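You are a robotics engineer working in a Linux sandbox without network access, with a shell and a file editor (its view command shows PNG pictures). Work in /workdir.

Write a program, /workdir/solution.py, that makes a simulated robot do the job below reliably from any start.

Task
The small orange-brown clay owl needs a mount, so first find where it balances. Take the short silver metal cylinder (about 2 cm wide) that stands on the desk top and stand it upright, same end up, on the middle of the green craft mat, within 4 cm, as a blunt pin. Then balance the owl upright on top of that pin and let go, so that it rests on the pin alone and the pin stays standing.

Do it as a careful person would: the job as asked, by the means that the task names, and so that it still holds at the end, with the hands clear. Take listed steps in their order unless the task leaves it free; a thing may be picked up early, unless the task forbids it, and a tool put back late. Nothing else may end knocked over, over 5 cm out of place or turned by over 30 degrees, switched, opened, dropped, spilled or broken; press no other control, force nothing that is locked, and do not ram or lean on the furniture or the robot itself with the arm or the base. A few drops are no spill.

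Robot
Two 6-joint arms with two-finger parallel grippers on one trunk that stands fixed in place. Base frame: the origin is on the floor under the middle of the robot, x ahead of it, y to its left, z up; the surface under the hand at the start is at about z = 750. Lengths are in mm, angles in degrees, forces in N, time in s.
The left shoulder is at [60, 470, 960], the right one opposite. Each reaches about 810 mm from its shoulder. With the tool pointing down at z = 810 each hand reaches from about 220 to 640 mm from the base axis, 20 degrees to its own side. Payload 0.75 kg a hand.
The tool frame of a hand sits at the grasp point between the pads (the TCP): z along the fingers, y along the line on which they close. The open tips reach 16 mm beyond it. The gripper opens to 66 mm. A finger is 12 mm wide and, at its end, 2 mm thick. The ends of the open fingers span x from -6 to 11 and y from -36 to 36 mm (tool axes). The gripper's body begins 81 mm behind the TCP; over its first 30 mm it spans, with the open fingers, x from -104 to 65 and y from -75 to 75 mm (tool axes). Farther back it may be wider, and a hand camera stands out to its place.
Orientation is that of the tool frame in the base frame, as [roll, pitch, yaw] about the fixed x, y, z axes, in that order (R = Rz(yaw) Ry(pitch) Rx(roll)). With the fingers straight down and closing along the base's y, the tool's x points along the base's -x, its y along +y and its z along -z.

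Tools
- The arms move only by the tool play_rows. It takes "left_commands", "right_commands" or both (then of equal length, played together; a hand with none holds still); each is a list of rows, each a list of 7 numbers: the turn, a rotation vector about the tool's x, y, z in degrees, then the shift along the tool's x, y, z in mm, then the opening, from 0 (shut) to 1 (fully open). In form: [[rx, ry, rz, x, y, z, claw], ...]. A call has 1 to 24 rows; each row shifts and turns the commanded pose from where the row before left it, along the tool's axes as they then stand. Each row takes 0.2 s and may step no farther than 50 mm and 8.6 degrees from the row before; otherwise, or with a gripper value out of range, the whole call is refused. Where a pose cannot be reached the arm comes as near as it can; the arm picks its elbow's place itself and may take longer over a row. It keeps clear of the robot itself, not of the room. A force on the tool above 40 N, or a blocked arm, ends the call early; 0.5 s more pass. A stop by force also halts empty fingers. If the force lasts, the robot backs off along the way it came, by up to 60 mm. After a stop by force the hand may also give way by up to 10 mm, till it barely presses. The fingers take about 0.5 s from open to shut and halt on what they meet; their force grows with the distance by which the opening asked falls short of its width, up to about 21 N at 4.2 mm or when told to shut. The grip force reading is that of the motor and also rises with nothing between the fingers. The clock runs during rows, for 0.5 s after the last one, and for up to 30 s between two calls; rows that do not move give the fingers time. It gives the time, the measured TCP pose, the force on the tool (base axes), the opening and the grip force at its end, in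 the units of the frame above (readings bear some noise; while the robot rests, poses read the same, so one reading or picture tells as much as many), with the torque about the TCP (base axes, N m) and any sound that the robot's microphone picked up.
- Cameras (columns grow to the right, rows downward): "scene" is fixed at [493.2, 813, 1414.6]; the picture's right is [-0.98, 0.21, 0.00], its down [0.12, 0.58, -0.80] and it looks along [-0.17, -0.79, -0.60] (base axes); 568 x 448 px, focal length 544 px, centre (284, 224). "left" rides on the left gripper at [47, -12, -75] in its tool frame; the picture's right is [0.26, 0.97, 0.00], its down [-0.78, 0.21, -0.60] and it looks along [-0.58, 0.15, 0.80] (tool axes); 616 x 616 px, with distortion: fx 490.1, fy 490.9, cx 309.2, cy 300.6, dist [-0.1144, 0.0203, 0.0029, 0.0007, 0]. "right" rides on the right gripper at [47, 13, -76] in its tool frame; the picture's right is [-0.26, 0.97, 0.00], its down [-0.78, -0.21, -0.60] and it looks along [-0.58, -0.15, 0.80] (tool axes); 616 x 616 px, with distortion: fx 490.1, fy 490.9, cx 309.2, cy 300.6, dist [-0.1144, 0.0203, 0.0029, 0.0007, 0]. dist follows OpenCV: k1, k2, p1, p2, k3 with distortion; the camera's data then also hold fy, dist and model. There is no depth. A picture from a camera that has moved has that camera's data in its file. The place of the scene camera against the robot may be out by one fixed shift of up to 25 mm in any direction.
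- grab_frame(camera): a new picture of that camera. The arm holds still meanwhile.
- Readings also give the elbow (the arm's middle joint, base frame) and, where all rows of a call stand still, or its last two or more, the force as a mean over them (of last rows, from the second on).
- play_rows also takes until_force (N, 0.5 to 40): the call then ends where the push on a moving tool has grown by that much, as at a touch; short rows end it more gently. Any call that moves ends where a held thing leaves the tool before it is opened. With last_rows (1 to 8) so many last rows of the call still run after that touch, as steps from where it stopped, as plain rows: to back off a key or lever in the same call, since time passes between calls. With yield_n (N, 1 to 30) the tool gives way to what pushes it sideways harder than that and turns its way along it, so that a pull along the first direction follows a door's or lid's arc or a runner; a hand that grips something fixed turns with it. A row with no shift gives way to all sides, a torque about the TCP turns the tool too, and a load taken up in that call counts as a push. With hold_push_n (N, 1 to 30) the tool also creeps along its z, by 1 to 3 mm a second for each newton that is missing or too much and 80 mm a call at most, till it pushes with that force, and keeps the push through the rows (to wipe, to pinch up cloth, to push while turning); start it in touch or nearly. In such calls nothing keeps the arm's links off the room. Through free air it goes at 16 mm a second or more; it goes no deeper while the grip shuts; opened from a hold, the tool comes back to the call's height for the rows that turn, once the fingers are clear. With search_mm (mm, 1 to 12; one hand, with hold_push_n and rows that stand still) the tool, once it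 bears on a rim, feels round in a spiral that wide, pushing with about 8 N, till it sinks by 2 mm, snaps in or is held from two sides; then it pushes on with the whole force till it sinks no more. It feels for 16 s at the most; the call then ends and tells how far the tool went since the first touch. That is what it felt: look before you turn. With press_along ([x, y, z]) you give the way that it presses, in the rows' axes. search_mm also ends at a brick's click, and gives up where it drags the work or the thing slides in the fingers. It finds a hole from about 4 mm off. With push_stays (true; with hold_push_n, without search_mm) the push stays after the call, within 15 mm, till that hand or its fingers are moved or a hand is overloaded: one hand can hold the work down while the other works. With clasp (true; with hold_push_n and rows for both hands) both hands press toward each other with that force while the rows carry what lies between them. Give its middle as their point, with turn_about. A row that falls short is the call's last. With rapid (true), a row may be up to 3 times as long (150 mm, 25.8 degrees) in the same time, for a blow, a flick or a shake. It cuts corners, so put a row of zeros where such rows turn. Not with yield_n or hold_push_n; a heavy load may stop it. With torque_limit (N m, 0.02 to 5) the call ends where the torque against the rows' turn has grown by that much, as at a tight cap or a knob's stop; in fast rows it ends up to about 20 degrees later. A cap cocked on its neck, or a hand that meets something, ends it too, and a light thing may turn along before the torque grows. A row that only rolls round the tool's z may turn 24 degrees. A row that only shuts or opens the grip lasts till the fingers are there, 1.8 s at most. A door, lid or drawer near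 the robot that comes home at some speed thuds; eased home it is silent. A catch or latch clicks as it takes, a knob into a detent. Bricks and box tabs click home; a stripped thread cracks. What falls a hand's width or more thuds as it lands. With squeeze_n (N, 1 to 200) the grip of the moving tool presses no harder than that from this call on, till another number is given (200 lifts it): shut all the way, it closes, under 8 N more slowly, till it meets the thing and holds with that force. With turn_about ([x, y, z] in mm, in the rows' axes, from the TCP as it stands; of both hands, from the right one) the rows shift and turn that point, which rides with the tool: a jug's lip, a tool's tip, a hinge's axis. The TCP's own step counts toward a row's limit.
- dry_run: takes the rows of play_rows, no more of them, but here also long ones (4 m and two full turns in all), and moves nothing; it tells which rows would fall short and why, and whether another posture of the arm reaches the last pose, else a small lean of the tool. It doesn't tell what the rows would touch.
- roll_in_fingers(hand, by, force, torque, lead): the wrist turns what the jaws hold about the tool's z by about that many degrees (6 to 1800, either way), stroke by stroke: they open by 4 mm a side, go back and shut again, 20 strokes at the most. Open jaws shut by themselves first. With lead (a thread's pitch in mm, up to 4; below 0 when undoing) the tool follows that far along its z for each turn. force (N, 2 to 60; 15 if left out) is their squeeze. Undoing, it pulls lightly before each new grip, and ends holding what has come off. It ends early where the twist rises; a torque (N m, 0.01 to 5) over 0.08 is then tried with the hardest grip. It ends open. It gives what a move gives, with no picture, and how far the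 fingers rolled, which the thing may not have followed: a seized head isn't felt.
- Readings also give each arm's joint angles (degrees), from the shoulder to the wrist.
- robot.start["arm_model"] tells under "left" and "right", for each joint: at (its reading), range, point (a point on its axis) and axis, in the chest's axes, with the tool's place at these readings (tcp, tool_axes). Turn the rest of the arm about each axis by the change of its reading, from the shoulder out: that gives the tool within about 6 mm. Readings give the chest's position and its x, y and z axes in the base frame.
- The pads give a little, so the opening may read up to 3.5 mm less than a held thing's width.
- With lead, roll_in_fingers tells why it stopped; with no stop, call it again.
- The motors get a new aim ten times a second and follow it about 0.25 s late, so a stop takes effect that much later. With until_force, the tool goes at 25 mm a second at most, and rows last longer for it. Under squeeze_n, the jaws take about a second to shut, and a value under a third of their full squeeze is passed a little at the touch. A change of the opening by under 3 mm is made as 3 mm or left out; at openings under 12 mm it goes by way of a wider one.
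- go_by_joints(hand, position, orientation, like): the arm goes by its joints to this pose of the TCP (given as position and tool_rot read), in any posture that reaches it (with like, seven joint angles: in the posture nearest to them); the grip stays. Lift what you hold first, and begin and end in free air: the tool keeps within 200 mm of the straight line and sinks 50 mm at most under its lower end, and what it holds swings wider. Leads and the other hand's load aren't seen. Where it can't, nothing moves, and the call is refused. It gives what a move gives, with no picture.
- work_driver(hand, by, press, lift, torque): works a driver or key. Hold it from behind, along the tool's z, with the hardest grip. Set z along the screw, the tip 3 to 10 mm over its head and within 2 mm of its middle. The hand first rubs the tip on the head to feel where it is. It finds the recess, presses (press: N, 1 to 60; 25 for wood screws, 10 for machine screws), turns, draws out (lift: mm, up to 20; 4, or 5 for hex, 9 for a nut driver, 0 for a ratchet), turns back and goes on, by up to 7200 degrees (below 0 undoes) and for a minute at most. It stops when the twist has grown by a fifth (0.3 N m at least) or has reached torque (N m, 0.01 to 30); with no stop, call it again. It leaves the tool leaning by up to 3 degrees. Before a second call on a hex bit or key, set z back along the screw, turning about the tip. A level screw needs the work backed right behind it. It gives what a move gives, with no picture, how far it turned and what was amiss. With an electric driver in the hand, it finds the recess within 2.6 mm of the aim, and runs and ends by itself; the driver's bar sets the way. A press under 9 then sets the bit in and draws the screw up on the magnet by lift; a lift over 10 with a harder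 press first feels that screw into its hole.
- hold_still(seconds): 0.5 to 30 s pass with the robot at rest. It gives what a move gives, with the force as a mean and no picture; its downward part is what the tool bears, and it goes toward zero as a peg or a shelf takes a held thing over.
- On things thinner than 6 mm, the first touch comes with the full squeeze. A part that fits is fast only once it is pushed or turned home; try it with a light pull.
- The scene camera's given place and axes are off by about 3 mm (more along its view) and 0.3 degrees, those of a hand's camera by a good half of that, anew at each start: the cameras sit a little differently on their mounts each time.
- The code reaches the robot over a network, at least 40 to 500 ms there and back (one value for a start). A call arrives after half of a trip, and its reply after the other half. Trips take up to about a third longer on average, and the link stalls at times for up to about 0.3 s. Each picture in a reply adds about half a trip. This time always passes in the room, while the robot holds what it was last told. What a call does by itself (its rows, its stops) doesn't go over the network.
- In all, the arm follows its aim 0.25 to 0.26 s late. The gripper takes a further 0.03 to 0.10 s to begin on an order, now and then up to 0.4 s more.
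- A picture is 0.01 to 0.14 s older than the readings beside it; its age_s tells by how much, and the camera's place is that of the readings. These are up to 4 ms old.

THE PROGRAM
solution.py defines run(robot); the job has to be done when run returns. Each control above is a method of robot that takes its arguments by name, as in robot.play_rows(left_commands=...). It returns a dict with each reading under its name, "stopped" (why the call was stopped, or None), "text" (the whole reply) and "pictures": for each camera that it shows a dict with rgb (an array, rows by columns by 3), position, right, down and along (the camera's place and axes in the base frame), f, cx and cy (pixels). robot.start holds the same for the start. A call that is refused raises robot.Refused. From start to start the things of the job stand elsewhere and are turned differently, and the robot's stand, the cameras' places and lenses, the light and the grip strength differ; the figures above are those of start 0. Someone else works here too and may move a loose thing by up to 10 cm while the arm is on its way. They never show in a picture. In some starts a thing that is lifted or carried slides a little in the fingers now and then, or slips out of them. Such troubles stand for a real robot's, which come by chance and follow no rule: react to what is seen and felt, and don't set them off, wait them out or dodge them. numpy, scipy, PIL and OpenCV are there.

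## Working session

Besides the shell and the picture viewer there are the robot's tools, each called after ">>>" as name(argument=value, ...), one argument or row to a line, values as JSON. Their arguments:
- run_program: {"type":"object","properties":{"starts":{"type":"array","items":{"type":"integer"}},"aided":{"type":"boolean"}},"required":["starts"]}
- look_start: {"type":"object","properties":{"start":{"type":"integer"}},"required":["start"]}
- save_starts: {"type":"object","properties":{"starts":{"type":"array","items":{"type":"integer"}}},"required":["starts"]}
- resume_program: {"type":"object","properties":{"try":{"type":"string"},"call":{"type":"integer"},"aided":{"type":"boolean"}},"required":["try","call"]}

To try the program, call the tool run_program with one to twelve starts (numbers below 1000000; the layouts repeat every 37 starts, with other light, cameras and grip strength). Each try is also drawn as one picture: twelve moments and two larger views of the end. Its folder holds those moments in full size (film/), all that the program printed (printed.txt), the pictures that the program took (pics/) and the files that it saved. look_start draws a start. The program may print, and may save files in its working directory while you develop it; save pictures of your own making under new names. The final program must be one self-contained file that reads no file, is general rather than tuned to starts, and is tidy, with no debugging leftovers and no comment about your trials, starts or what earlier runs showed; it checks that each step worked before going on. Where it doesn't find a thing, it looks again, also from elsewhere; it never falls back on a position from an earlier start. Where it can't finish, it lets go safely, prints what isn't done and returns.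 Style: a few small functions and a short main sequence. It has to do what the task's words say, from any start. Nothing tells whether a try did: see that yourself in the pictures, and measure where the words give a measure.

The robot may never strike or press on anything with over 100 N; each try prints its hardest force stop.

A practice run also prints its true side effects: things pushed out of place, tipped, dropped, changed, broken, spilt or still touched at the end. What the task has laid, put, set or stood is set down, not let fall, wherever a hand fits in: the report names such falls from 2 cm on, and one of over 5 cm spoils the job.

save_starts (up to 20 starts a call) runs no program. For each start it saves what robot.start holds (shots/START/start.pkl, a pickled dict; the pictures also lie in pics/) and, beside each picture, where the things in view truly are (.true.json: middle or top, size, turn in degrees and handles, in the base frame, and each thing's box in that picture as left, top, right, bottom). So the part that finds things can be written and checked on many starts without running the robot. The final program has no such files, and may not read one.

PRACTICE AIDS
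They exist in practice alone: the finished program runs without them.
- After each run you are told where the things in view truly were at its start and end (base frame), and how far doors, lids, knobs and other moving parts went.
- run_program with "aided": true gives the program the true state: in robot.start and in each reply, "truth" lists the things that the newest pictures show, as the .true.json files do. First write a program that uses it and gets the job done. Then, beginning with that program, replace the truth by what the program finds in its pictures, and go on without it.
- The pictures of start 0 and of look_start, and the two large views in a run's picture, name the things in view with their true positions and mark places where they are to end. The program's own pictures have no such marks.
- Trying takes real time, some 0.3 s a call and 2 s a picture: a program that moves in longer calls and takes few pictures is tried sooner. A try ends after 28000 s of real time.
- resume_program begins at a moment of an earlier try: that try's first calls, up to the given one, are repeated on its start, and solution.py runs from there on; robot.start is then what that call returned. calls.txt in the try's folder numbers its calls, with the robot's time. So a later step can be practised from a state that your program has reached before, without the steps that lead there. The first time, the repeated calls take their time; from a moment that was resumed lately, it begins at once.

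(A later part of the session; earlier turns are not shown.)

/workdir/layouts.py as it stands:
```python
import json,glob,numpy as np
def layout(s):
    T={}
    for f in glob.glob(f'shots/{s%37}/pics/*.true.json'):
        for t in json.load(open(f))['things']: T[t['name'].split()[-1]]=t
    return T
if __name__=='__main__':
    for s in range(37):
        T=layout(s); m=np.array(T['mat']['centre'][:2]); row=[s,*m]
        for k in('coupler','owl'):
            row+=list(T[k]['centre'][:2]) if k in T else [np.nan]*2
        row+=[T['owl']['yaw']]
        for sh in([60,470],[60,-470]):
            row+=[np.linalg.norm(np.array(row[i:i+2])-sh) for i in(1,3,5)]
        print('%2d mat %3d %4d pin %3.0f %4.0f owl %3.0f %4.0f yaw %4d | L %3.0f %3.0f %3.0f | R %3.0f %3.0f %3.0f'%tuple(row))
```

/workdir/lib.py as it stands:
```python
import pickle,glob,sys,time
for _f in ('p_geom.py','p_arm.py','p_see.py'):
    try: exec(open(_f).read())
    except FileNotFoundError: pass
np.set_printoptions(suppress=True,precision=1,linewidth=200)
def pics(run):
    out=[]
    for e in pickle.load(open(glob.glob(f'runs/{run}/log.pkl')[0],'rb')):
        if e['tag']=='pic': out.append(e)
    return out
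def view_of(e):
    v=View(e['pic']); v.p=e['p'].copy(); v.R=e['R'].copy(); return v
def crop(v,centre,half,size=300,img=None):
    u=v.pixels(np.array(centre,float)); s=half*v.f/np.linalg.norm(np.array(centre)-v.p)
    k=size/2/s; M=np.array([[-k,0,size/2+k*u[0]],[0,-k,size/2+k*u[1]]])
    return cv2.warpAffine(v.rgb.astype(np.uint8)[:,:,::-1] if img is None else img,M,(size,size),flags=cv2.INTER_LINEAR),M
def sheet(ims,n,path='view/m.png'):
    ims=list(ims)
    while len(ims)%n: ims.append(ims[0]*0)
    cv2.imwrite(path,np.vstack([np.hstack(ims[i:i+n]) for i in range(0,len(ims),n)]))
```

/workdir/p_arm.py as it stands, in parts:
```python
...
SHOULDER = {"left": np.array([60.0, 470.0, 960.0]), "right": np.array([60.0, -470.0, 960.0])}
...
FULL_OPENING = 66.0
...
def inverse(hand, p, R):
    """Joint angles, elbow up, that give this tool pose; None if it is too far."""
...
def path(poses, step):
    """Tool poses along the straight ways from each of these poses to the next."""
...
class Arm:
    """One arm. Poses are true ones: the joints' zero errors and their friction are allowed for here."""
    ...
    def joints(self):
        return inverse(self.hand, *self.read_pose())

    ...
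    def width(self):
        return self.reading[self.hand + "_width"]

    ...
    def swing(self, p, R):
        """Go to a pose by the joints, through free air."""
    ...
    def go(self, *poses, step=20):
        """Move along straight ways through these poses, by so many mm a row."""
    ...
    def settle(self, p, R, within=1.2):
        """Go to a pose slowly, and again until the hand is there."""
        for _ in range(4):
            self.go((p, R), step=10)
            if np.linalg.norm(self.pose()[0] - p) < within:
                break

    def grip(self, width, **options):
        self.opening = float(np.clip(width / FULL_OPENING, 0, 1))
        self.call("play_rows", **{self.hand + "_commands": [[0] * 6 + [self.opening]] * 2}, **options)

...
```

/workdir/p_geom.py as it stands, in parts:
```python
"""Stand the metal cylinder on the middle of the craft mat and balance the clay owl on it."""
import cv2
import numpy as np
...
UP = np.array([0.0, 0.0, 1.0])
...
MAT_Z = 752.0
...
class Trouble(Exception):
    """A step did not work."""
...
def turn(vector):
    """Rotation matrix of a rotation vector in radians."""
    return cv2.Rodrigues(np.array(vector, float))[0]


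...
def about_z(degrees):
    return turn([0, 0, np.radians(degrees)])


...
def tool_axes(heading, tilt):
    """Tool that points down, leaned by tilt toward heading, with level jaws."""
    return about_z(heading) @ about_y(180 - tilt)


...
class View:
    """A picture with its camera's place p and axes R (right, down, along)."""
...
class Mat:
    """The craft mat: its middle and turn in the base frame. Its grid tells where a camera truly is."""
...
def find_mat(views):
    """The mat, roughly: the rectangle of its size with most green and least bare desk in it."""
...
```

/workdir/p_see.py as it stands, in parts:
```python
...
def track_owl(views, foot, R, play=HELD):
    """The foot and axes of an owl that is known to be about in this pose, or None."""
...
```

View /workdir/view/m.png

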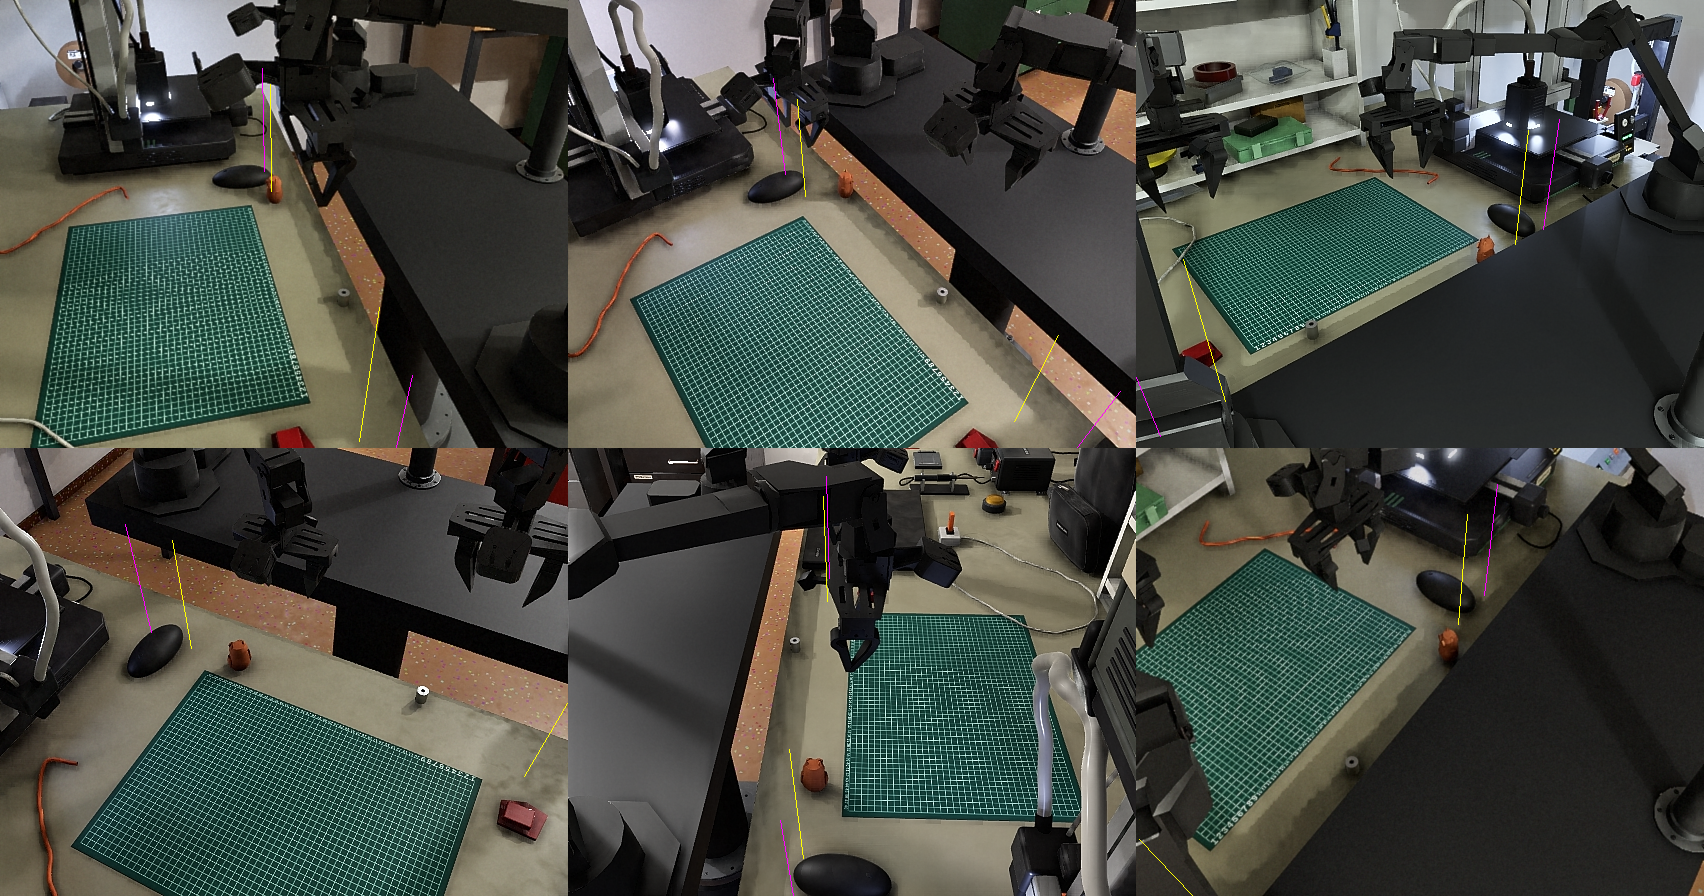

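```bash
cd /workdir && cat > p_task.py <<'E'


# ---------------------------------------------------------------- planning

Kind = namedtuple("Kind", "name radius height grip widths")     # grip: the TCP, back and up from the foot
PIN = Kind("cylinder", 9.5, 25.0, (5.0, 23.0), (14, 22))
OWL = Kind("owl", 22.0, 64.0, (2.0, 23.0), (27, 44))
Thing = namedtuple("Thing", "kind foot axes")
Route = namedtuple("Route", "arm approach carry retreat")

APPROACH = (90, 110), (65, 45), (28, 12), (0, 0)                # back and up from the grasp
LIFT = 12.0                                   # things are carried low, so that a slip does no harm
HALT = 60.0                                   # the last stretch of a carry runs along the fingers
STAND_X = 182.0                               # front of the robot's own stand
HAND_BALLS = np.array([[0, 0, 0, 21], [47, 0, -75, 32], [50, 0, -105, 25]]
                      + [[0, side * y, z, r] for side in (-1, 1)
                         for y, z, r in ((36, 8, 10), (48, -25, 14), (60, -60, 18), (60, -95, 20))], float)


def grasp_pose(kind, foot, heading, tilt, back=0, up=0):
    return foot + about_z(heading) @ [-kind.grip[0] - back, 0, kind.grip[1] + up], tool_axes(heading, tilt)


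def heading_to(arm, point):
    return np.degrees(np.arctan2(*(point - SHOULDER[arm.hand])[1::-1]))


def strain(arm, poses, others=()):
    """How near these poses come to a joint's end, the wrist's dead point, the stand or other things."""
    strains = []
    for p, R in poses:
        q = inverse(arm.hand, p - arm.shift, R)
        if q is None:
            return np.inf
        balls, radii = p + HAND_BALLS[:, :3] @ R.T, HAND_BALLS[:, 3]
        room = [(66 - q[1]) / 8, (q[2] - 32) / 12, (160 - abs(q[3])) / 40, (q[4] - 15) / 20, (120 - q[4]) / 15,
                (165 - abs(q[5])) / 30, ((balls[:, 0] - radii).min() - arm.shift[0] - STAND_X) / 15]
        for other in others:
            nearest = other.foot + np.clip(balls[:, 2:] - other.foot[2], 0, other.kind.height) * UP
            room.append((np.linalg.norm(balls - nearest, axis=1) - radii - other.kind.radius).min() / 18)
        if min(room) <= 0:
            return np.inf
        strains.append(np.sum(np.power(room, -2)))
    return (max(strains) + np.mean(strains)) / 2


def plan(arms, thing, goal, others, failures):
    """The easiest way for one arm to take a thing and bring it to the goal, or None."""
    kind, routes = thing.kind, []
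    facing = np.arctan2(thing.axes[1, 0], thing.axes[0, 0])
    for arm, tilt in product(arms, (22, 31, 40)):
        starts, ends = [], []
        for heading in range(-180, 180, 10):
            poses = [grasp_pose(kind, thing.foot, heading, tilt, *step) for step in APPROACH]
            askew = np.sin(2 * (np.radians(heading) - facing)) ** 2 * (kind is OWL)
            starts.append((strain(arm, poses, others) + askew + failures * np.random.rand(), heading, poses))
        for heading in heading_to(arm, goal) + np.array([-20, -10, 0, 10, 20]):
            poses = [grasp_pose(kind, goal, heading, tilt, *step) for step in APPROACH[::-1]]
            ends.append((strain(arm, poses, others * (kind is PIN)), heading, poses))
        for (cost0, heading0, approach), (cost1, heading1, retreat) in product(sorted(starts)[:4], sorted(ends)[:2]):
            for via in ([0, 0, 0], [70, 0, 0], [40, 70, 0], [40, -70, 0]) if cost0 + cost1 < np.inf else ():
                carry = [grasp_pose(kind, thing.foot + shift, heading0, tilt, 0, LIFT + 1) for shift in (0, via)]
                carry.append(grasp_pose(kind, np.r_[goal[:2], MAT_Z], heading1, tilt, HALT, LIFT))
                cost = cost0 + cost1 + strain(arm, path(carry, 35), others) + np.linalg.norm(via) / 200
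                routes.append((cost + abs(heading0 - heading1) / 200, Route(arm, approach, carry, retreat)))
    cost, route = min(routes, key=lambda option: option[0], default=(np.inf, None))
    PLAN(cost, route)
    return route if cost < 60 else None


# ---------------------------------------------------------------- steps

def park(arm):
    arm.swing(SHOULDER[arm.hand] + [190, -130 * arm.side, 120], tool_axes(-35 * arm.side, 0))


def survey(arms, mat):
    """The pin and the owl, as seen from above; what is not found is looked for from other places."""
    found = {}
    for ahead, aside, heading in (-235, 310, 88), (-200, 200, 95), (-170, 260, 55), (-200, 60, 100):
        for arm in arms:
            arm.swing(mat.middle + [ahead, aside * arm.side, 248], tool_axes(-heading * arm.side, 0))
            view = arm.look(mat)
            for kind in {PIN, OWL} - set(found):
                thing = find(kind, view)
                if thing:
                    found[kind] = thing
            park(arm)
        if len(found) == 2:
            return found[PIN], found[OWL]
    raise Trouble("no upright " + " or ".join(kind.name for kind in {PIN, OWL} - set(found)) + " was found")


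def find(kind, view, near=None):
    pose = (find_owl if kind is OWL else find_pin)(view, near)
    return pose and Thing(kind, *pose)


def pick_up(route, thing, mat):
    """Close in on the thing, looking on the way; grip and lift it. Gives its foot and axes in the tool's frame."""
    arm, kind, seen = route.arm, thing.kind, thing
    arm.swing(*route.approach[0])
    for p, R in route.approach[1:]:
        seen = find(kind, arm.look(mat), seen.foot)
        if seen is None or np.linalg.norm(seen.foot - thing.foot) > 25:
            raise Trouble(f"the {kind.name} is not where it was")
        arm.settle(p + seen.foot - thing.foot, R)
    arm.grip(0, squeeze_n=SQUEEZE)
    if not kind.widths[0] < arm.width() < kind.widths[1]:
        raise Trouble(f"the {kind.name} is not between the fingers")
    p, R = arm.pose()
    return (seen.foot - p) @ R, R.T @ seen.axes


def holding(arm, held, foot):
    """The tool pose in which the held thing is upright with its foot at this place."""
    R = arm.pose()[1]
    lean = np.cross(R @ held[1][:, 2], UP)
    R = turn(lean) @ R
    return foot - R @ held[0], R


def back_off(arm, steps=APPROACH[-2::-1]):
    """Open the fingers and draw them back and up."""
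    arm.grip(FULL_OPENING)
    p, R = arm.pose()
    ahead = np.cross(R[:, 1], UP)
    arm.go(*[(p - back * ahead + up * UP, R) for back, up in steps], step=12)


def shift_thing(route, thing, mat):
    """Carry a thing along the route and stand it on the mat."""
    arm = route.arm
    held = pick_up(route, thing, mat)
    p, R = route.retreat[0]
    arm.go(*route.carry, (p + LIFT * UP, R), step=CARRY_STEP)
    arm.look(mat)
    foot = np.r_[(p + R @ held[0])[:2], MAT_Z]
    arm.settle(*holding(arm, held, foot + 4 * UP))
    arm.look(mat)
    arm.go(holding(arm, held, foot - 0.5 * UP), step=3)
    back_off(arm)
    arm.look(mat)


def watch(arm, holder, spot):
    """Bring the free hand's camera to where it sees the spot from the side."""
    ahead = np.cross(holder.pose()[1][:, 1], UP)
    across = np.degrees(np.arctan2(ahead[1], ahead[0])) + 90 * holder.side
    ways = [[grasp_pose(OWL, spot, across + more, tilt, back, up) for up in (130, 28)]
            for more, tilt, back in product((0, -15, 15), (30, 38), (125, 150, 175))]
    way = min(ways, key=lambda way: strain(arm, way) + np.linalg.norm(way[1][0] - spot) / 30)
    arm.swing(*way[0])
    return way[1]


def mount_owl(route, watcher, owl, pin, mat):
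    """Carry the owl to the pin and set it on its top, while the other hand watches from the side."""
    arm = route.arm
    held = pick_up(route, owl, mat)
    arm.go(*route.carry, step=CARRY_STEP)
    ahead = np.cross(arm.pose()[1][:, 1], UP)
    low = watch(watcher, arm, pin.foot - ahead * HALT / 2)
    watcher.look(mat)
    watcher.go(low)
    for back, up in (HALT, 35), (0, 35), (0, 29), (0, 27), (0, 24.5):
        side, front = watcher.look(mat), arm.look(mat)
        pin = find(PIN, side, pin.foot) or pin
        p, R = arm.pose()
        seen = track_owl([side, front], p + R @ held[0], R @ held[1])
        if seen is None:
            raise Trouble("the owl is not seen in the hand")
        held = (seen[0] - p) @ R, R.T @ seen[1]
        CHECK(seen, pin, held)
        arm.settle(*holding(arm, held, pin.foot - back * ahead + up * UP))
    side, front = watcher.look(mat), arm.look(mat)
    back_off(arm)
    side, front = watcher.look(mat), arm.look(mat)
    park(arm)
    watcher.go((low[0] + 100 * UP, low[1]))
    park(watcher)


SQUEEZE = 12
CARRY_STEP = 10


def job(robot):
    arms = [Arm(robot, hand) for hand in ("left", "right")]
    mat = find_mat([View(robot.start["pictures"]["scene"])])
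    middle = mat.middle - [8, 0, 0]
    for failures in range(4):
        try:
            pin, owl = survey(arms, mat)
            thing, other = (pin, owl) if np.linalg.norm(pin.foot - mat.middle) > 25 else (owl, pin)
            route = plan(arms, thing, middle if thing is pin else pin.foot + PIN.height * UP, [other], 0)
            if route is None:
                raise Trouble("no route")
            if thing is pin:
                shift_thing(route, pin, mat)
            else:
                mount_owl(route, arms[route.arm is arms[0]], owl, pin, mat)
                return
            park(route.arm)
        except Trouble as trouble:
            print(trouble)
            for arm in arms:
                arm.look(mat)
                if arm.pose()[0][2] < 870:
                    back_off(arm)
                park(arm)
E
sed -i 's/^import cv2$/from collections import namedtuple\nfrom itertools import product\n\nimport cv2/' p_geom.py
cat > dev.py <<'E'


# ---------------------------------------------------------------- development only
import pickle
LOG = []; VERBOSE = 0; SPY = []
np.set_printoptions(suppress=True, precision=1, linewidth=200)
def say(*a): LOG.append(dict(tag='say', text=' '.join(str(x) for x in a)))
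def TRACE(arm, tag, pose, miss, way, aim):
    LOG.append(dict(tag='move', h=arm.hand, q=arm.joints(), aim=aim.copy(), way=way.copy(), miss=miss, err=arm.pose()[0]-pose[0], t=arm.reading['t'], f=arm.reading[arm.hand+'_contact_force']))
    say('   %5.1f %s go'%(arm.reading['t'],arm.hand[0]), pose[0], 'err', arm.pose()[0]-pose[0], 'F', arm.reading[arm.hand+'_contact_force'], 'w', arm.width())
def PLAN(cost, route):
    if route is None or cost > 1e9: return say('plan none')
    hd = lambda R: round(np.degrees(np.arctan2(R[1,2], R[0,2])))
    say('plan %.1f'%cost, route.arm.hand, 'tilt', round(np.degrees(np.arccos(-route.approach[0][1][2,2]))), 'heading', hd(route.approach[0][1]), hd(route.retreat[0][1]), 'via', route.carry[1][0]-route.carry[0][0])
def CHECK(seen, pin, held):
    o = SPY[0].truth.get('owl', {}); c = SPY[0].truth.get('coupler', {})
    say('  owl-pin', seen[0]-pin.foot, 'lean', np.degrees(seen[1][:2,2]), 'held', held[0], '| true', np.array(o.get('centre', 0))-c.get('centre', 0)-[0,0,16], o.get('tilt'))
class Spy:
    def __init__(s, robot): s.robot = robot; s.start = robot.start; s.Refused = robot.Refused; s.truth = {}; s.note(robot.start); s.n = 0
    def note(s, r):
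        s.now = {t['name'].split()[-1]: t for t in r.get('truth', []) if t['name'] in ('clay owl', 'shaft coupler', 'green craft mat')}
        s.truth.update(s.now)
    def __getattr__(s, k):
        f = getattr(s.robot, k)
        def g(**a):
            r = f(**a)
            if r.get('stopped') or 'sound' in r.get('text', '') or 'heard' in r.get('text', ''): say('!!', k, r['text'][:60], r.get('stopped'), [l for l in r['text'].split('\n') if 'sound' in l or 'heard' in l])
            return r
        return g
    def grab_frame(s, camera):
        r = s.robot.grab_frame(camera=camera); s.note(r); s.last = r
        return r
_fix = Mat.fix
def fix(self, view): view.on_grid = _fix(self, view); return view.on_grid
Mat.fix = fix
_look = Arm.look
def look(self, mat):
    v = _look(self, mat); r = self.robot
    LOG.append(dict(tag='pic', h=self.hand, pic=r.last['pictures'][self.hand], p=v.p.copy(), R=v.R.copy(), grid=v.on_grid, truth=dict(r.now), tool=self.pose(), width=self.width(), t=self.reading['t'], mat=mat.middle, reading={k: x for k, x in self.reading.items() if k != 'pictures'}))
    v.offset = np.r_[(mat.middle - r.truth['mat']['centre'])[:2], 0] if 'mat' in r.truth else 0; v.truth = dict(r.now)
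    say('look', r.n, self.hand[0], 'grid' if v.on_grid else 'NOGRID', self.zero_errors, self.shift - v.offset, {k: (t['centre'], t.get('tilt')) for k, t in r.now.items() if k != 'mat'}); r.n += 1
    return v
Arm.look = look
_find = find
def find(kind, view, near=None):
    t = _find(kind, view, near); o = view.truth.get('owl' if kind is OWL else 'coupler')
    say('  find', kind.name, None if t is None else (t.foot if o is None else ('err', t.foot + [0, 0, 28.5 if kind is OWL else 12.5] - view.offset - o['centre'])))
    return t
if 'find_pin' not in globals():
    def find_pin(view, near=None):
        o = view.truth.get('coupler')
        return o and o['tilt'] < 20 and (np.array(o['centre']) - [0, 0, 12.5] + view.offset, np.eye(3))
_run = globals().get('run') or job
def run(robot):
    robot=Spy(robot); SPY.append(robot)
    try: _run(robot)
    finally:
        pickle.dump(LOG,open('log.pkl','wb')); open('say.txt','w').write('\n'.join(e['text'] for e in LOG if e['tag']=='say')+'\n')
E
cat > mk.sh <<'E'
cat p_geom.py p_arm.py p_see.py p_task.py dev.py > solution.py && python3 -c "import ast;ast.parse(open('solution.py').read())"
E
sh mk.sh
cat > t_plan.py <<'E'
from lib import *
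from layouts import layout
exec(open('p_task.py').read())
def PLAN(cost, route):
    hd = lambda R: round(np.degrees(np.arctan2(R[1,2], R[0,2])))
    print('none' if cost>1e9 else '%5.1f %s t%d h %4d %4d via %-14s'%(cost, route.arm.hand[0], round(np.degrees(np.arccos(-route.approach[0][1][2,2]))), hd(route.approach[0][1]), hd(route.retreat[0][1]),  (route.carry[1][0]-route.carry[0][0])[:2]),end=' | ')
class A:
    def __init__(s,h): s.hand=h; s.shift=np.zeros(3); s.side=1 if h=='left' else -1
arms=[A('left'),A('right')]
for s in range(37):
    T=layout(s); m=np.r_[T['mat']['centre'][:2],752.]-[8,0,0]
    pin=Thing(PIN,np.r_[T['coupler']['centre'][:2],750.],np.eye(3)); owl=Thing(OWL,np.r_[T['owl']['centre'][:2],750.],about_z(T['owl']['yaw']))
    print('%2d'%s,end=' '); t=time.time()
    plan(arms,pin,m,[owl],0); plan(arms,owl,m+25*UP,[Thing(PIN,m,np.eye(3))],0); print('%.1fs'%(time.time()-t))
E
python3 t_plan.py
```

```text
 0   4.4 l t22 h -140  -56 via [0. 0.]        |   7.8 l t22 h  -70  -16 via [40. 70.]      | 0.2s
 1  10.5 r t40 h  100   60 via [0. 0.]        |   7.9 r t40 h  150   60 via [0. 0.]        | 0.2s
 2   5.0 l t31 h -140  -63 via [0. 0.]        |   8.9 r t31 h  140   56 via [0. 0.]        | 0.3s
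 3   5.2 l t22 h -150  -66 via [70.  0.]      |   4.7 r t22 h  150   59 via [0. 0.]        | 0.3s
 4   5.1 l t31 h -130  -63 via [0. 0.]        |   7.0 l t31 h  -70  -23 via [0. 0.]        | 0.3s
 5   4.6 l t22 h -130  -63 via [0. 0.]        |   8.5 r t40 h  130   72 via [0. 0.]        | 0.3s
 6   3.5 l t22 h -130  -60 via [0. 0.]        |   8.9 l t31 h  -90  -60 via [0. 0.]        | 0.2s
 7   4.2 r t22 h  110   53 via [0. 0.]        |   5.0 r t22 h  150   53 via [0. 0.]        | 0.3s
 8   9.3 l t40 h -120  -60 via [0. 0.]        |  16.0 l t40 h  -80  -60 via [40. 70.]      | 0.2s
 9   5.3 l t31 h -130  -57 via [0. 0.]        |   7.6 l t31 h  -60  -17 via [0. 0.]        | 0.2s
10   4.9 l t31 h -140  -63 via [0. 0.]        |   7.1 l t31 h  -70  -23 via [0. 0.]        | 0.3s
11   9.2 l t40 h -130  -60 via [0. 0.]        |  11.7 l t40 h  -90  -60 via [40. 70.]      | 0.2s
12   5.2 l t31 h -150  -63 via [0. 0.]        |   5.4 l t22 h -130  -43 via [0. 0.]        | 0.4s
13   5.2 l t31 h -130  -63 via [0. 0.]        |   5.2 l t22 h -120  -43 via [0. 0.]        | 0.3s
14   3.6 r t22 h  140   59 via [0. 0.]        |   4.6 r t22 h  110   59 via [0. 0.]        | 0.2s
15   5.1 l t31 h -140  -69 via [0. 0.]        |   3.8 r t22 h  150   66 via [0. 0.]        | 0.4s
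16   5.2 l t31 h -130  -63 via [0. 0.]        |   6.7 l t31 h -100  -63 via [0. 0.]        | 0.3s
17   4.0 l t22 h -160  -66 via [0. 0.]        |   7.4 r t22 h  170   49 via [70.  0.]      | 0.3s
18   4.2 r t22 h  130   59 via [0. 0.]        |   4.4 r t22 h  110   59 via [0. 0.]        | 0.2s
19   3.7 l t22 h -130  -60 via [0. 0.]        |  10.4 l t31 h  -90  -60 via [40. 70.]      | 0.2s
20   6.2 l t22 h -160  -59 via [0. 0.]        |   8.9 l t22 h -140  -59 via [40. 70.]      | 0.2s
21   4.8 r t31 h  130   57 via [0. 0.]        |   5.4 r t31 h  -40   17 via [0. 0.]        | 0.2s
22   4.2 l t22 h -140  -63 via [0. 0.]        |   4.1 l t22 h -150  -63 via [0. 0.]        | 0.3s
23   5.2 l t31 h -120  -57 via [0. 0.]        |  19.8 l t40 h  -80  -57 via [40. 70.]      | 0.2s
24   9.0 r t40 h  100   60 via [0. 0.]        |   9.0 r t40 h  130   60 via [0. 0.]        | 0.2s
25   9.3 r t40 h  100   60 via [0. 0.]        |   8.2 r t40 h  140   60 via [0. 0.]        | 0.2s
26   9.1 l t40 h -130  -66 via [0. 0.]        |   4.2 r t22 h  110   53 via [0. 0.]        | 0.3s
27   4.9 l t31 h -120  -57 via [0. 0.]        |   5.0 l t31 h -100  -57 via [0. 0.]        | 0.2s
28   3.8 r t22 h   90   59 via [0. 0.]        |   3.9 r t22 h  140   59 via [0. 0.]        | 0.2s
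29   5.1 l t31 h -130  -63 via [0. 0.]        |   9.4 r t31 h  120   56 via [70.  0.]      | 0.3s
30   5.4 l t31 h -140  -63 via [0. 0.]        |   4.6 l t22 h -130  -43 via [0. 0.]        | 0.3s
31   5.7 l t22 h -140  -53 via [0. 0.]        |   8.6 r t31 h  150   56 via [0. 0.]        | 0.3s
32   4.3 r t22 h  110   53 via [0. 0.]        |   5.2 r t22 h  140   53 via [0. 0.]        | 0.3s
33   5.8 l t31 h -120  -63 via [0. 0.]        |   4.6 l t22 h -150  -43 via [0. 0.]        | 0.3s
34   6.5 l t22 h -160  -63 via [70.  0.]      |   5.2 l t22 h -150  -63 via [0. 0.]        | 0.3s
35   4.2 l t22 h -140  -63 via [0. 0.]        |   4.3 l t22 h -120  -63 via [0. 0.]        | 0.3s
36   4.0 r t22 h  140   59 via [0. 0.]        |   4.0 r t22 h  140   59 via [0. 0.]        | 0.3s
```

>>> run_program(
  starts=[0,1,3,8],
  aided=true,
)

```text
start 0: the program ran to its end; ended at 147 s after 127 calls; force stops 0; side effects: none; picture: runs/010_start0/film.png
truly, at the start (base frame, mm): shaft coupler middle [258.0, 193.0, 762.0], turned 71.0 degrees; green craft mat middle [545.0, 122.0, 751.0], turned -90.0 degrees; clay owl middle [309.0, -136.0, 778.0], turned 101.0 degrees; computer mouse middle [365.0, -228.0, 765.0], turned -96.0 degrees; motor mount middle [399.0, 440.0, 758.0], turned -90.0 degrees; filament tube middle [556.0, -294.0, 1097.0]
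truly, at the end (base frame, mm): shaft coupler middle [534.0, 124.0, 764.0], turned 144.0 degrees; green craft mat middle [545.0, 122.0, 751.0], turned -90.0 degrees; clay owl middle [534.0, 124.0, 805.0], turned 155.0 degrees; filament tube middle [556.0, -294.0, 1097.0]; belt tension knob middle [305.0, -487.0, 800.0], turned to 0.0 degrees (shut 0.0, open 360.0); computer mouse middle [365.0, -228.0, 765.0], turned -96.0 degrees; desk printer print head middle [537.0, -454.0, 924.0], slid to 0.0 (shut 0.0, open 140.0); short black lead middle [289.0, -486.0, 752.0]; motor mount middle [399.0, 440.0, 758.0], turned -90.0 degrees; print head cable middle [596.0, -496.0, 1103.0]; black build plate middle [530.0, -499.0, 854.0], turned -90.0 degrees; desk printer bed middle [538.0, -496.0, 846.0], slid to 0.0 (shut 0.0, open 110.0); desk printer gantry middle [591.0, -454.0, 896.0], slid to -0.0 (shut 0.0, open 240.0)
truly, parts that move: laptop lid turns from 0 (shut) to 115 (open) degrees: -0 at the start, -0 to -0 on the way, -0 at the end; desk printer print head slides from 0 (shut) to 140 (open) mm: 0 at the start, 0 to 0 on the way, 0 at the end; belt tension knob turns from 0 (shut) to 360 (open) degrees: 0 at the start, 0 to 0 on the way, 0 at the end; desk printer gantry slides from 0 (shut) to 240 (open) mm: -0 at the start, -0 to -0 on the way, -0 at the end; desk printer bed slides from 0 (shut) to 110 (open) mm: 0 at the start, 0 to 0 on the way, 0 at the end; green organiser box left clip turns from 0 (shut) to 80 (open) degrees: 0 at the start, 0 to 0 on the way, 0 at the end; green organiser box right clip turns from 0 (shut) to 80 (open) degrees: 0 at the start, 0 to 0 on the way, 0 at the end; blue spring clamp jaw turns from 0 (shut) to 38 (open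) degrees: -0 at the start, -0 to -0 on the way, -0 at the end
the cylinder is not where it was

start 1: the program ran to its end; ended at 180 s after 155 calls; force stops 0; side effects: craft mat was pushed out of place; picture: runs/010_start1/film.png
truly, at the start (base frame, mm): shaft coupler middle [308.0, 151.0, 762.0], turned -31.0 degrees; green craft mat middle [595.0, -28.0, 751.0], turned -90.0 degrees; clay owl middle [327.0, -147.0, 778.0], turned -112.0 degrees; motor mount middle [449.0, 290.0, 758.0], turned -90.0 degrees; computer mouse middle [415.0, -378.0, 765.0], turned -96.0 degrees; laptop lid middle [440.0, 570.0, 774.0], turned to -0.0 degrees (shut 0.0, open 115.0); laptop middle [440.0, 570.0, 758.0], turned -90.0 degrees; filament tube middle [606.0, -444.0, 1097.0]
truly, at the end (base frame, mm): shaft coupler middle [634.0, -2.0, 764.0], turned -64.0 degrees; green craft mat middle [639.0, -3.0, 751.0], turned -85.0 degrees; clay owl middle [511.0, -68.0, 780.0], turned 143.0 degrees; computer mouse middle [415.0, -378.0, 765.0], turned -96.0 degrees; motor mount middle [449.0, 290.0, 758.0], turned -90.0 degrees; filament tube middle [606.0, -444.0, 1097.0]; laptop lid middle [440.0, 570.0, 774.0], turned to -0.0 degrees (shut 0.0, open 115.0); laptop middle [440.0, 570.0, 758.0], turned -90.0 degrees
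truly, parts that move: laptop lid turns from 0 (shut) to 115 (open) degrees: -0 at the start, -0 to -0 on the way, -0 at the end; desk printer print head slides from 0 (shut) to 140 (open) mm: 0 at the start, 0 to 0 on the way, 0 at the end; belt tension knob turns from 0 (shut) to 360 (open) degrees: 0 at the start, 0 to 0 on the way, 0 at the end; desk printer gantry slides from 0 (shut) to 240 (open) mm: -0 at the start, -0 to -0 on the way, -0 at the end; desk printer bed slides from 0 (shut) to 110 (open) mm: 0 at the start, 0 to 0 on the way, 0 at the end; green organiser box left clip turns from 0 (shut) to 80 (open) degrees: 0 at the start, 0 to 0 on the way, 0 at the end; green organiser box right clip turns from 0 (shut) to 80 (open) degrees: 0 at the start, 0 to 0 on the way, 0 at the end
the owl is not seen in the hand
the owl is not seen in the hand
the owl is not where it was

start 3: the program ran to its end; ended at 159 s after 151 calls; force stops 0; side effects: none; picture: runs/010_start3/film.png
truly, at the start (base frame, mm): shaft coupler middle [225.0, 208.0, 762.0], turned -151.0 degrees; green craft mat middle [495.0, 22.0, 751.0], turned -90.0 degrees; clay owl middle [255.0, -159.0, 778.0], turned 148.0 degrees; motor mount middle [349.0, 340.0, 758.0], turned -90.0 degrees; computer mouse middle [315.0, -328.0, 765.0], turned -96.0 degrees; filament tube middle [506.0, -394.0, 1097.0]; laptop lid middle [340.0, 620.0, 774.0], turned to -0.0 degrees (shut 0.0, open 115.0); laptop middle [340.0, 620.0, 758.0], turned -90.0 degrees; usb hub middle [550.0, 580.0, 765.0], turned -90.0 degrees; usb cable middle [694.0, 374.0, 753.0]; feeder tube middle [655.0, -335.0, 1129.0]
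truly, at the end (base frame, mm): shaft coupler middle [486.0, 23.0, 764.0], turned -68.0 degrees; green craft mat middle [495.0, 22.0, 751.0], turned -90.0 degrees; clay owl middle [486.0, 23.0, 805.0], turned 45.0 degrees; filament tube middle [506.0, -394.0, 1097.0]; computer mouse middle [315.0, -328.0, 765.0], turned -96.0 degrees; motor mount middle [349.0, 340.0, 758.0], turned -90.0 degrees; desk printer print head middle [487.0, -554.0, 924.0], slid to 0.0 (shut 0.0, open 140.0); belt tension knob middle [255.0, -587.0, 800.0], turned to 0.0 degrees (shut 0.0, open 360.0); print head cable middle [546.0, -596.0, 1103.0]; feeder tube middle [655.0, -335.0, 1129.0]; short black lead middle [239.0, -586.0, 752.0]; laptop lid middle [340.0, 620.0, 774.0], turned to -0.0 degrees (shut 0.0, open 115.0); desk printer gantry middle [541.0, -554.0, 896.0], slid to -0.0 (shut 0.0, open 240.0); black build plate middle [480.0, -599.0, 854.0], turned -90.0 degrees; desk printer bed middle [488.0, -596.0, 846.0], slid to 0.0 (shut 0.0, open 110.0)
truly, parts that move: laptop lid turns from 0 (shut) to 115 (open) degrees: -0 at the start, -0 to -0 on the way, -0 at the end; desk printer print head slides from 0 (shut) to 140 (open) mm: 0 at the start, 0 to 0 on the way, 0 at the end; desk printer gantry slides from 0 (shut) to 240 (open) mm: -0 at the start, -0 to -0 on the way, -0 at the end; desk printer bed slides from 0 (shut) to 110 (open) mm: 0 at the start, 0 to 0 on the way, 0 at the end; green organiser box left clip turns from 0 (shut) to 80 (open) degrees: 0 at the start, 0 to 0 on the way, 0 at the end; green organiser box right clip turns from 0 (shut) to 80 (open) degrees: 0 at the start, 0 to 0 on the way, 0 at the end; green organiser box lid turns from 0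 (shut) to 110 (open) degrees: -0 at the start, -0 to -0 on the way, -0 at the end; grey spring clamp jaw turns from 0 (shut) to 38 (open) degrees: -0 at the start, -0 to -0 on the way, -0 at the end
the owl is not seen in the hand

start 8: the program ran to its end; ended at 146 s after 126 calls; force stops 0; side effects: none; picture: runs/010_start8/film.png
truly, at the start (base frame, mm): shaft coupler middle [376.0, 156.0, 762.0], turned 13.0 degrees; green craft mat middle [595.0, 22.0, 751.0], turned -90.0 degrees; clay owl middle [340.0, -165.0, 778.0], turned 131.0 degrees; motor mount middle [449.0, 340.0, 758.0], turned -90.0 degrees; computer mouse middle [415.0, -328.0, 765.0], turned -96.0 degrees; laptop lid middle [440.0, 620.0, 774.0], turned to -0.0 degrees (shut 0.0, open 115.0); laptop middle [440.0, 620.0, 758.0], turned -90.0 degrees; filament tube middle [606.0, -394.0, 1097.0]; usb hub middle [650.0, 580.0, 765.0], turned -90.0 degrees; usb cable middle [794.0, 374.0, 753.0]
truly, at the end (base frame, mm): shaft coupler middle [587.0, 23.0, 764.0], turned 72.0 degrees; green craft mat middle [595.0, 22.0, 751.0], turned -90.0 degrees; clay owl middle [586.0, 21.0, 805.0], turned 150.0 degrees; computer mouse middle [415.0, -328.0, 765.0], turned -96.0 degrees; filament tube middle [606.0, -394.0, 1097.0]; motor mount middle [449.0, 340.0, 758.0], turned -90.0 degrees; belt tension knob middle [355.0, -587.0, 800.0], turned to 0.0 degrees (shut 0.0, open 360.0); short black lead middle [339.0, -586.0, 752.0]; desk printer print head middle [587.0, -554.0, 924.0], slid to 0.0 (shut 0.0, open 140.0)
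truly, parts that move: laptop lid turns from 0 (shut) to 115 (open) degrees: -0 at the start, -0 to -0 on the way, -0 at the end; belt tension knob turns from 0 (shut) to 360 (open) degrees: 0 at the start, 0 to 0 on the way, 0 at the end; desk printer print head slides from 0 (shut) to 140 (open) mm: 0 at the start, 0 to 0 on the way, 0 at the end; desk printer gantry slides from 0 (shut) to 240 (open) mm: -0 at the start, -0 to -0 on the way, -0 at the end; desk printer bed slides from 0 (shut) to 110 (open) mm: 0 at the start, 0 to 0 on the way, 0 at the end; green organiser box right clip turns from 0 (shut) to 80 (open) degrees: 0 at the start, 0 to 0 on the way, 0 at the end; green organiser box lid turns from 0 (shut) to 110 (open) degrees: -0 at the start, -0 to -0 on the way, -0 at the end; green organiser box left clip turns from 0 (shut) to 80 (open) degrees: 0 at the start, 0 to 0 on the way, 0 at the end
```

```bash
cd /workdir && cut -c1-210 runs/010_start1/say.txt | head -75
```

```text
look 0 l grid [-0.   0.   0.  -0.4  0.7  0.8] [ 4.5  0.5 -1.7] {'coupler': ([308.0, 151.0, 762.0], 0), 'owl': ([327.0, -147.0, 778.0], 0)}
  find cylinder ('err', array([0., 0., 0.]))
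  find owl ('err', array([  0.6, -10.4,  -6.3]))
look 1 r grid [ 0.   0.   0.   0.1  0.6 -1.2] [ 3.3 -1.7  0.3] {'coupler': ([308.0, 151.0, 762.0], 0), 'owl': ([327.0, -147.0, 778.0], 0)}
plan 11.2 right tilt 40 heading 100 59 via [0. 0. 0.]
look 2 r grid [-0.   0.1  0.1  0.1  0.5 -1.2] [ 4.3 -1.8 -2.6] {'coupler': ([308.0, 151.0, 762.0], 0), 'owl': ([327.0, -147.0, 778.0], 0)}
  find cylinder ('err', array([0., 0., 0.]))
    14.2 r go [330.2  80.1 817.5] err [ 1.2 -0.9  0.8] F [-10.3, -17.2, 6.1] w 66.0
    15.3 r go [330.2  80.1 817.5] err [1.  1.6 2.2] F [-6.8, -10.7, 4.4] w 66.0
    16.5 r go [330.2  80.1 817.5] err [-0.9  1.1  1.6] F [-3.9, -7.0, 3.3] w 66.0
    17.7 r go [330.2  80.1 817.5] err [-1.1  1.2  1.5] F [-2.2, -3.5, 5.2] w 66.0
look 3 r NOGRID [-0.   0.1  0.1  0.1  0.5 -1.2] [ 4.3 -1.8 -2.6] {'coupler': ([308.0, 151.0, 762.0], 0), 'owl': ([327.0, -147.0, 778.0], 0)}
  find cylinder ('err', array([0., 0., 0.]))
    20.0 r go [323.7 116.5 784.5] err [-0.5 -0.7 -0.8] F [-11.6, -21.0, 5.8] w 66.0
look 4 r NOGRID [-0.   0.1  0.1  0.1  0.5 -1.2] [ 4.3 -1.8 -2.6] {'coupler': ([308.0, 151.0, 762.0], 0), 'owl': ([327.0, -147.0, 778.0], 0)}
  find cylinder ('err', array([0., 0., 0.]))
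    22.0 r go [318.9 144.1 772.5] err [-1.6 -0.4  0.5] F [-13.6, -24.0, 6.2] w 66.0
    23.2 r go [318.9 144.1 772.5] err [-2.6  1.   1.1] F [-5.8, -8.7, 5.2] w 66.0
    24.4 r go [318.9 144.1 772.5] err [ 0.4 -0.4 -1. ] F [-12.4, -21.3, 6.2] w 66.0
    38.6 r go [594.4 -34.3 787. ] err [-1.  -1.3 -1.6] F [-23.1, -17.4, 5.5] w 17.9
look 5 r grid [-0.1  0.1  0.1  0.   0.5 -1.3] [ 2.4 -1.5 -1.1] {'coupler': ([584.0, -29.0, 779.0], 0), 'owl': ([327.0, -147.0, 778.0], 0)}
    40.1 r go [594.4 -34.4 778.9] err [0.8 0.1 1.1] F [-17.4, -12.0, 6.4] w 17.9
    41.3 r go [594.4 -34.4 778.9] err [-0.9  1.2 -2.4] F [3.2, 1.9, 4.0] w 17.9
    42.4 r go [594.4 -34.4 778.9] err [-2.3 -1.3 -3.3] F [25.9, 18.5, -10.1] w 17.9
    43.6 r go [594.4 -34.4 778.9] err [-0.2 -0.4  0.1] F [-23.9, -15.0, 6.3] w 17.9
look 6 r grid [-0.1  0.1  0.1  0.   0.5 -1.3] [ 2.2 -1.2 -1.1] {'coupler': ([586.0, -28.0, 770.0], 1), 'owl': ([327.0, -147.0, 778.0], 0)}
    45.3 r go [594.3 -34.4 774.4] err [3.4 0.9 2.9] F [-5.3, -2.9, 5.6] w 17.9
    51.0 r go [ 550.9 -110.5  887.3] err [-1.3 -1.2 -6.5] F [11.4, 7.4, -7.5] w 65.5
look 7 r grid [-0.1  0.1  0.1  0.   0.5 -1.3] [ 1.7 -0.5 -0.7] {'coupler': ([590.0, -26.0, 764.0], 0), 'owl': ([327.0, -147.0, 778.0], 0)}
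look 8 l grid [-0.   0.   0.  -0.4  0.7  0.8] [ 4.5  0.6 -2.1] {'coupler': ([590.0, -26.0, 764.0], 0), 'owl': ([327.0, -147.0, 778.0], 0)}
  find cylinder ('err', array([0., 0., 0.]))
  find owl ('err', array([  0.9, -12.4,  -7.9]))
look 9 r grid [-0.1  0.1  0.1  0.1  0.5 -1.4] [ 2.5 -0.8  1.4] {'coupler': ([590.0, -26.0, 764.0], 0), 'owl': ([327.0, -147.0, 778.0], 0)}
plan 8.8 right tilt 40 heading 150 59 via [0. 0. 0.]
look 10 r grid [-0.4  0.1  0.1  0.2  0.6 -1.7] [ 3.8  2.2 -2.8] {'coupler': ([590.0, -26.0, 764.0], 0), 'owl': ([327.0, -147.0, 778.0], 0)}
  find owl ('err', array([ 2. , -0.3,  0.9]))
    67.0 r go [ 397.1 -182.8  818.4] err [ 1.   1.4 -0.9] F [4.0, 1.2, 5.1] w 65.5
    68.2 r go [ 397.1 -182.8  818.4] err [0.1 1.1 0.6] F [12.0, 7.0, -8.8] w 65.5
    69.4 r go [ 397.1 -182.8  818.4] err [ 0.9 -0.4  1.4] F [18.8, 10.1, -7.0] w 65.5
    70.6 r go [ 397.1 -182.8  818.4] err [ 1.1 -0.5  0.2] F [-8.7, -4.9, 4.2] w 65.5
look 11 r grid [-0.7  0.   0.   0.3  0.8 -1.9] [ 3.6  3.4 -2.4] {'coupler': ([590.0, -26.0, 764.0], 0), 'owl': ([327.0, -147.0, 778.0], 0)}
  find owl ('err', array([ 2.5, -0.5,  2.1]))
    73.5 r go [ 365.5 -164.5  786.6] err [0.1 0.3 0.5] F [3.7, 2.3, 5.1] w 65.5
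look 12 r NOGRID [-0.7  0.   0.   0.3  0.8 -1.9] [ 3.6  3.4 -2.4] {'coupler': ([590.0, -26.0, 764.0], 0), 'owl': ([327.0, -147.0, 778.0], 0)}
  find owl ('err', array([ 3.5, -0.7,  1.1]))
    75.9 r go [ 342.2 -150.7  773.6] err [-0.1  1.3 -1.4] F [5.1, 1.6, 3.9] w 65.5
    77.0 r go [ 342.2 -150.7  773.6] err [0.3 1.1 2. ] F [14.8, 10.2, -9.6] w 65.5
    78.2 r go [ 342.2 -150.7  773.6] err [-1.1  0.2 -1.1] F [-7.5, -2.2, 4.0] w 65.5
    79.4 r go [ 342.2 -150.7  773.6] err [-0.9  0.2 -1. ] F [4.0, 3.7, -9.7] w 65.5
    92.2 r go [568.3 -81.3 787. ] err [-0.4 -0.3 -0.6] F [-16.8, -11.3, 6.9] w 38.2
look 13 l grid [ 0.2  0.1  0.1 -0.4  0.5  1.2] [44.2 16.8 -0.2] {'coupler': ([634.0, -2.0, 764.0], 0), 'owl': ([558.0, -71.0, 785.0], 12)}
    96.7 l go [462.4 -19.9 802.5] err [-0.3 -0.9  1.1] F [1.5, -3.5, 4.8] w 66.0
look 14 l grid [-0.1  0.3  0.3 -0.4  0.1  1.4] [47.9  9.   2.4] {'coupler': ([634.0, -2.0, 764.0], 0), 'owl': ([558.0, -70.0, 785.0], 12)}
look 15 r grid [-0.8  0.1  0.1  0.4  0.8 -2.1] [52.6 21.7 -1.2] {'coupler': ([634.0, -2.0, 764.0], 0), 'owl': ([558.0, -70.0, 785.0], 12)}
  find cylinder ('err', array([0., 0., 0.]))
look 16 l grid [-3.2  0.4  0.4 -0.4 -0.3  1.6] [75.1 19.5  4.4] {'coupler': ([634.0, -2.0, 764.0], 0), 'owl': ([558.0, -70.0, 785.0], 12)}
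   102.5 l go [377.6 -10.2 911.7] err [-0.5  3.2 -5.6] F [10.4, -18.9, -4.4] w 66.0
look 17 r grid [-0.8  0.1  0.1  0.5  0.7 -2.1] [62.4 21.7 -1. ] {'coupler': ([634.0, -2.0, 764.0], 0), 'owl': ([558.0, -70.0, 784.0], 12)}
   110.7 r go [ 538.7 -164.2  897.8] err [ 0.3 -1.1 -5.3] F [15.7, 9.0, -7.4] w 66.0
look 18 l grid [-3.7  0.2  0.2 -0.4  0.3  1.6] [41.1 41.9  0.1] {'coupler': ([634.0, -2.0, 764.0], 0), 'owl': ([556.0, -75.0, 780.0], 0)}
  find cylinder ('err', array([0., 0., 0.]))
  find owl None
look 19 r grid [-0.9  0.   0.   0.3  0.9 -1.9] [65.3 28.9  0.7] {'coupler': ([634.0, -2.0, 764.0], 0), 'owl': ([556.0, -75.0, 780.0], 0)}
  find owl ('err', array([91.8, 15.2, -7.7]))
plan 7.3 right tilt 31 heading 70 49 via [0. 0. 0.]
look 20 r grid [-1.2  0.   0.   0.3  0.8 -1.9] [73.5 26.4 -1.1] {'coupler': ([634.0, -2.0, 764.0], 0), 'owl': ([556.0, -75.0, 780.0], 0)}
  find owl ('err', array([85.3, 19.2, -1.2]))
   126.1 r go [ 584.4 -145.7  818.3] err [-0.5 -0.3  2.8] F [-8.6, -5.6, 4.6] w 66.0
   127.3 r go [ 584.4 -145.7  818.3] err [-0.9 -0.7  0.4] F [-14.1, -8.8, 4.5] w 66.0
look 21 r grid [-5.1  0.   0.   0.3  0.7 -1.9] [54.8 60.2 -0.7] {'coupler': ([634.0, -2.0, 764.0], 0), 'owl': ([556.0, -75.0, 780.0], 0)}
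  find owl ('err', array([85.1, 18.5, -0.6]))
   130.0 r go [ 596.8 -111.7  785.9] err [ 0.1  0.1 -0.4] F [-20.4, -11.9, 4.7] w 66.0
look 22 r grid [-5.5  0.   0.   0.3  0.9 -2. ] [53.3 63.  -1.7] {'coupler': ([634.0, -2.0, 764.0], 0), 'owl': ([556.0, -75.0, 780.0], 0)}
  find owl ('err', array([84.5, 17.2,  0.3]))
   132.2 r go [605.8 -86.7 774.8] err [ 0.3 -0.4 -0.3] F [-23.7, -14.1, 5.2] w 66.0
```

View /workdir/runs/010_start1/film.png

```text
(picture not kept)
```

```bash
cd /workdir && ls runs/010_start1/film; sed -n 62,78p runs/010_start1/calls.txt | tr '\n' ';'; python3 - <<'E'
from lib import *
fs=sorted(glob.glob('runs/010_start1/film/*'))
ims=[cv2.resize(cv2.imread(f)[100:400,50:450],(640,480)) for f in fs[5:8]]
P=pics('010_start1')
ims+=[cv2.resize(P[i]['pic']['rgb'][::-1,::-1,::-1].copy(),(640,640))[100:580] for i in(12,14,15)]
sheet(ims,3)
E
grep -h -E "owl-pin|plan|!!" runs/010_start{0,3,8}/say.txt | cut -c1-200
```

```text
00_0s.png
01_12s.png
02_28s.png
03_39s.png
04_58s.png
05_69s.png
06_87s.png
07_103s.png
08_123s.png
09_138s.png
10_163s.png
11_180s.png
62 69.4 s play_rows;63 69.6 s dry_run;64 70.6 s play_rows;65 70.8 s grab_frame;66 71.4 s dry_run;67 73.5 s play_rows;68 73.6 s grab_frame;69 74.2 s dry_run;70 75.9 s play_rows;71 76.0 s dry_run;72 77.0 s play_rows;73 77.2 s dry_run;74 78.2 s play_rows;75 78.4 s dry_run;76 79.4 s play_rows;77 81.8 s play_rows;78 82.0 s dry_run;plan 4.3 left tilt 22 heading -140 -56 via [0. 0. 0.]
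plan 4.3 left tilt 22 heading -130 -56 via [0. 0. 0.]
plan 10.8 left tilt 22 heading -70 -16 via [40. 70.  0.]
  owl-pin [-58.5  17.7  10.6] lean [-1.7  0.3] held [ 6.7  0.5 22.8] | true [-59.  17.  10.] 1
  owl-pin [-58.   16.3  34.3] lean [2.3 0.4] held [ 7.2 -0.6 23. ] | true [-57.  16.  34.] 2
  owl-pin [-0.4  1.1 33.3] lean [-1.1 -0.2] held [ 7.  -0.8 23.1] | true [-1.  1. 33.] 2
  owl-pin [-0.3 -0.3 28.4] lean [ 0.4 -0.3] held [ 7.3 -0.6 23.1] | true [ 0. -1. 28.] 1
  owl-pin [ 0.5 -0.  27.2] lean [-0.3 -0.4] held [ 7.1 -0.6 23.7] | true [ 0. -1. 27.] 1
plan 5.3 left tilt 22 heading -150 -67 via [70.  0.  0.]
plan 4.7 right tilt 22 heading 150 58 via [0. 0. 0.]
plan 4.4 right tilt 22 heading 70 58 via [0. 0. 0.]
  owl-pin [-31.8 -52.7  12.8] lean [ 0.7 -0. ] held [ 7.   0.7 20.5] | true [-32. -53.  13.] 0
  owl-pin [-30.  -51.   34.4] lean [0.  0.5] held [ 7.3  0.4 21.1] | true [-31. -51.  34.] 1
  owl-pin [-0.4 -0.9 34.1] lean [0.7 0.3] held [ 7.7  1.  20.9] | true [-1. -1. 34.] 1
  owl-pin [ 1.8  0.8 31.4] lean [-0.5 -0.5] held [ 8.   1.1 21.1] | true [ 1.  0. 31.] 2
  owl-pin [ 0.8 -0.3 27.1] lean [-0.3 -0.2] held [ 7.4  0.8 20.9] | true [ 0.  0. 27.] 1
plan 8.4 left tilt 40 heading -120 -61 via [0. 0. 0.]
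plan 15.9 left tilt 40 heading -80 -61 via [40. 70.  0.]
  owl-pin [-26.9  53.6  13.6] lean [0.9 0.2] held [12.5  0.9 20.3] | true [-27.  53.  14.] 1
  owl-pin [-29.8  51.8  36.7] lean [0.2 0.6] held [11.8  0.1 19.4] | true [-30.  52.  37.] 1
  owl-pin [-0.3 -1.  34.1] lean [-0.6  0.7] held [12.3  0.2 19.9] | true [-1. -1. 34.] 0
  owl-pin [-0.2 -0.4 28.7] lean [0.  0.2] held [12.3 -0.1 20.1] | true [-1. -1. 29.] 1
  owl-pin [-0.4 -0.7 26.9] lean [0.8 0.3] held [12.1 -0.2 19.5] | true [-1. -1. 27.] 1
```

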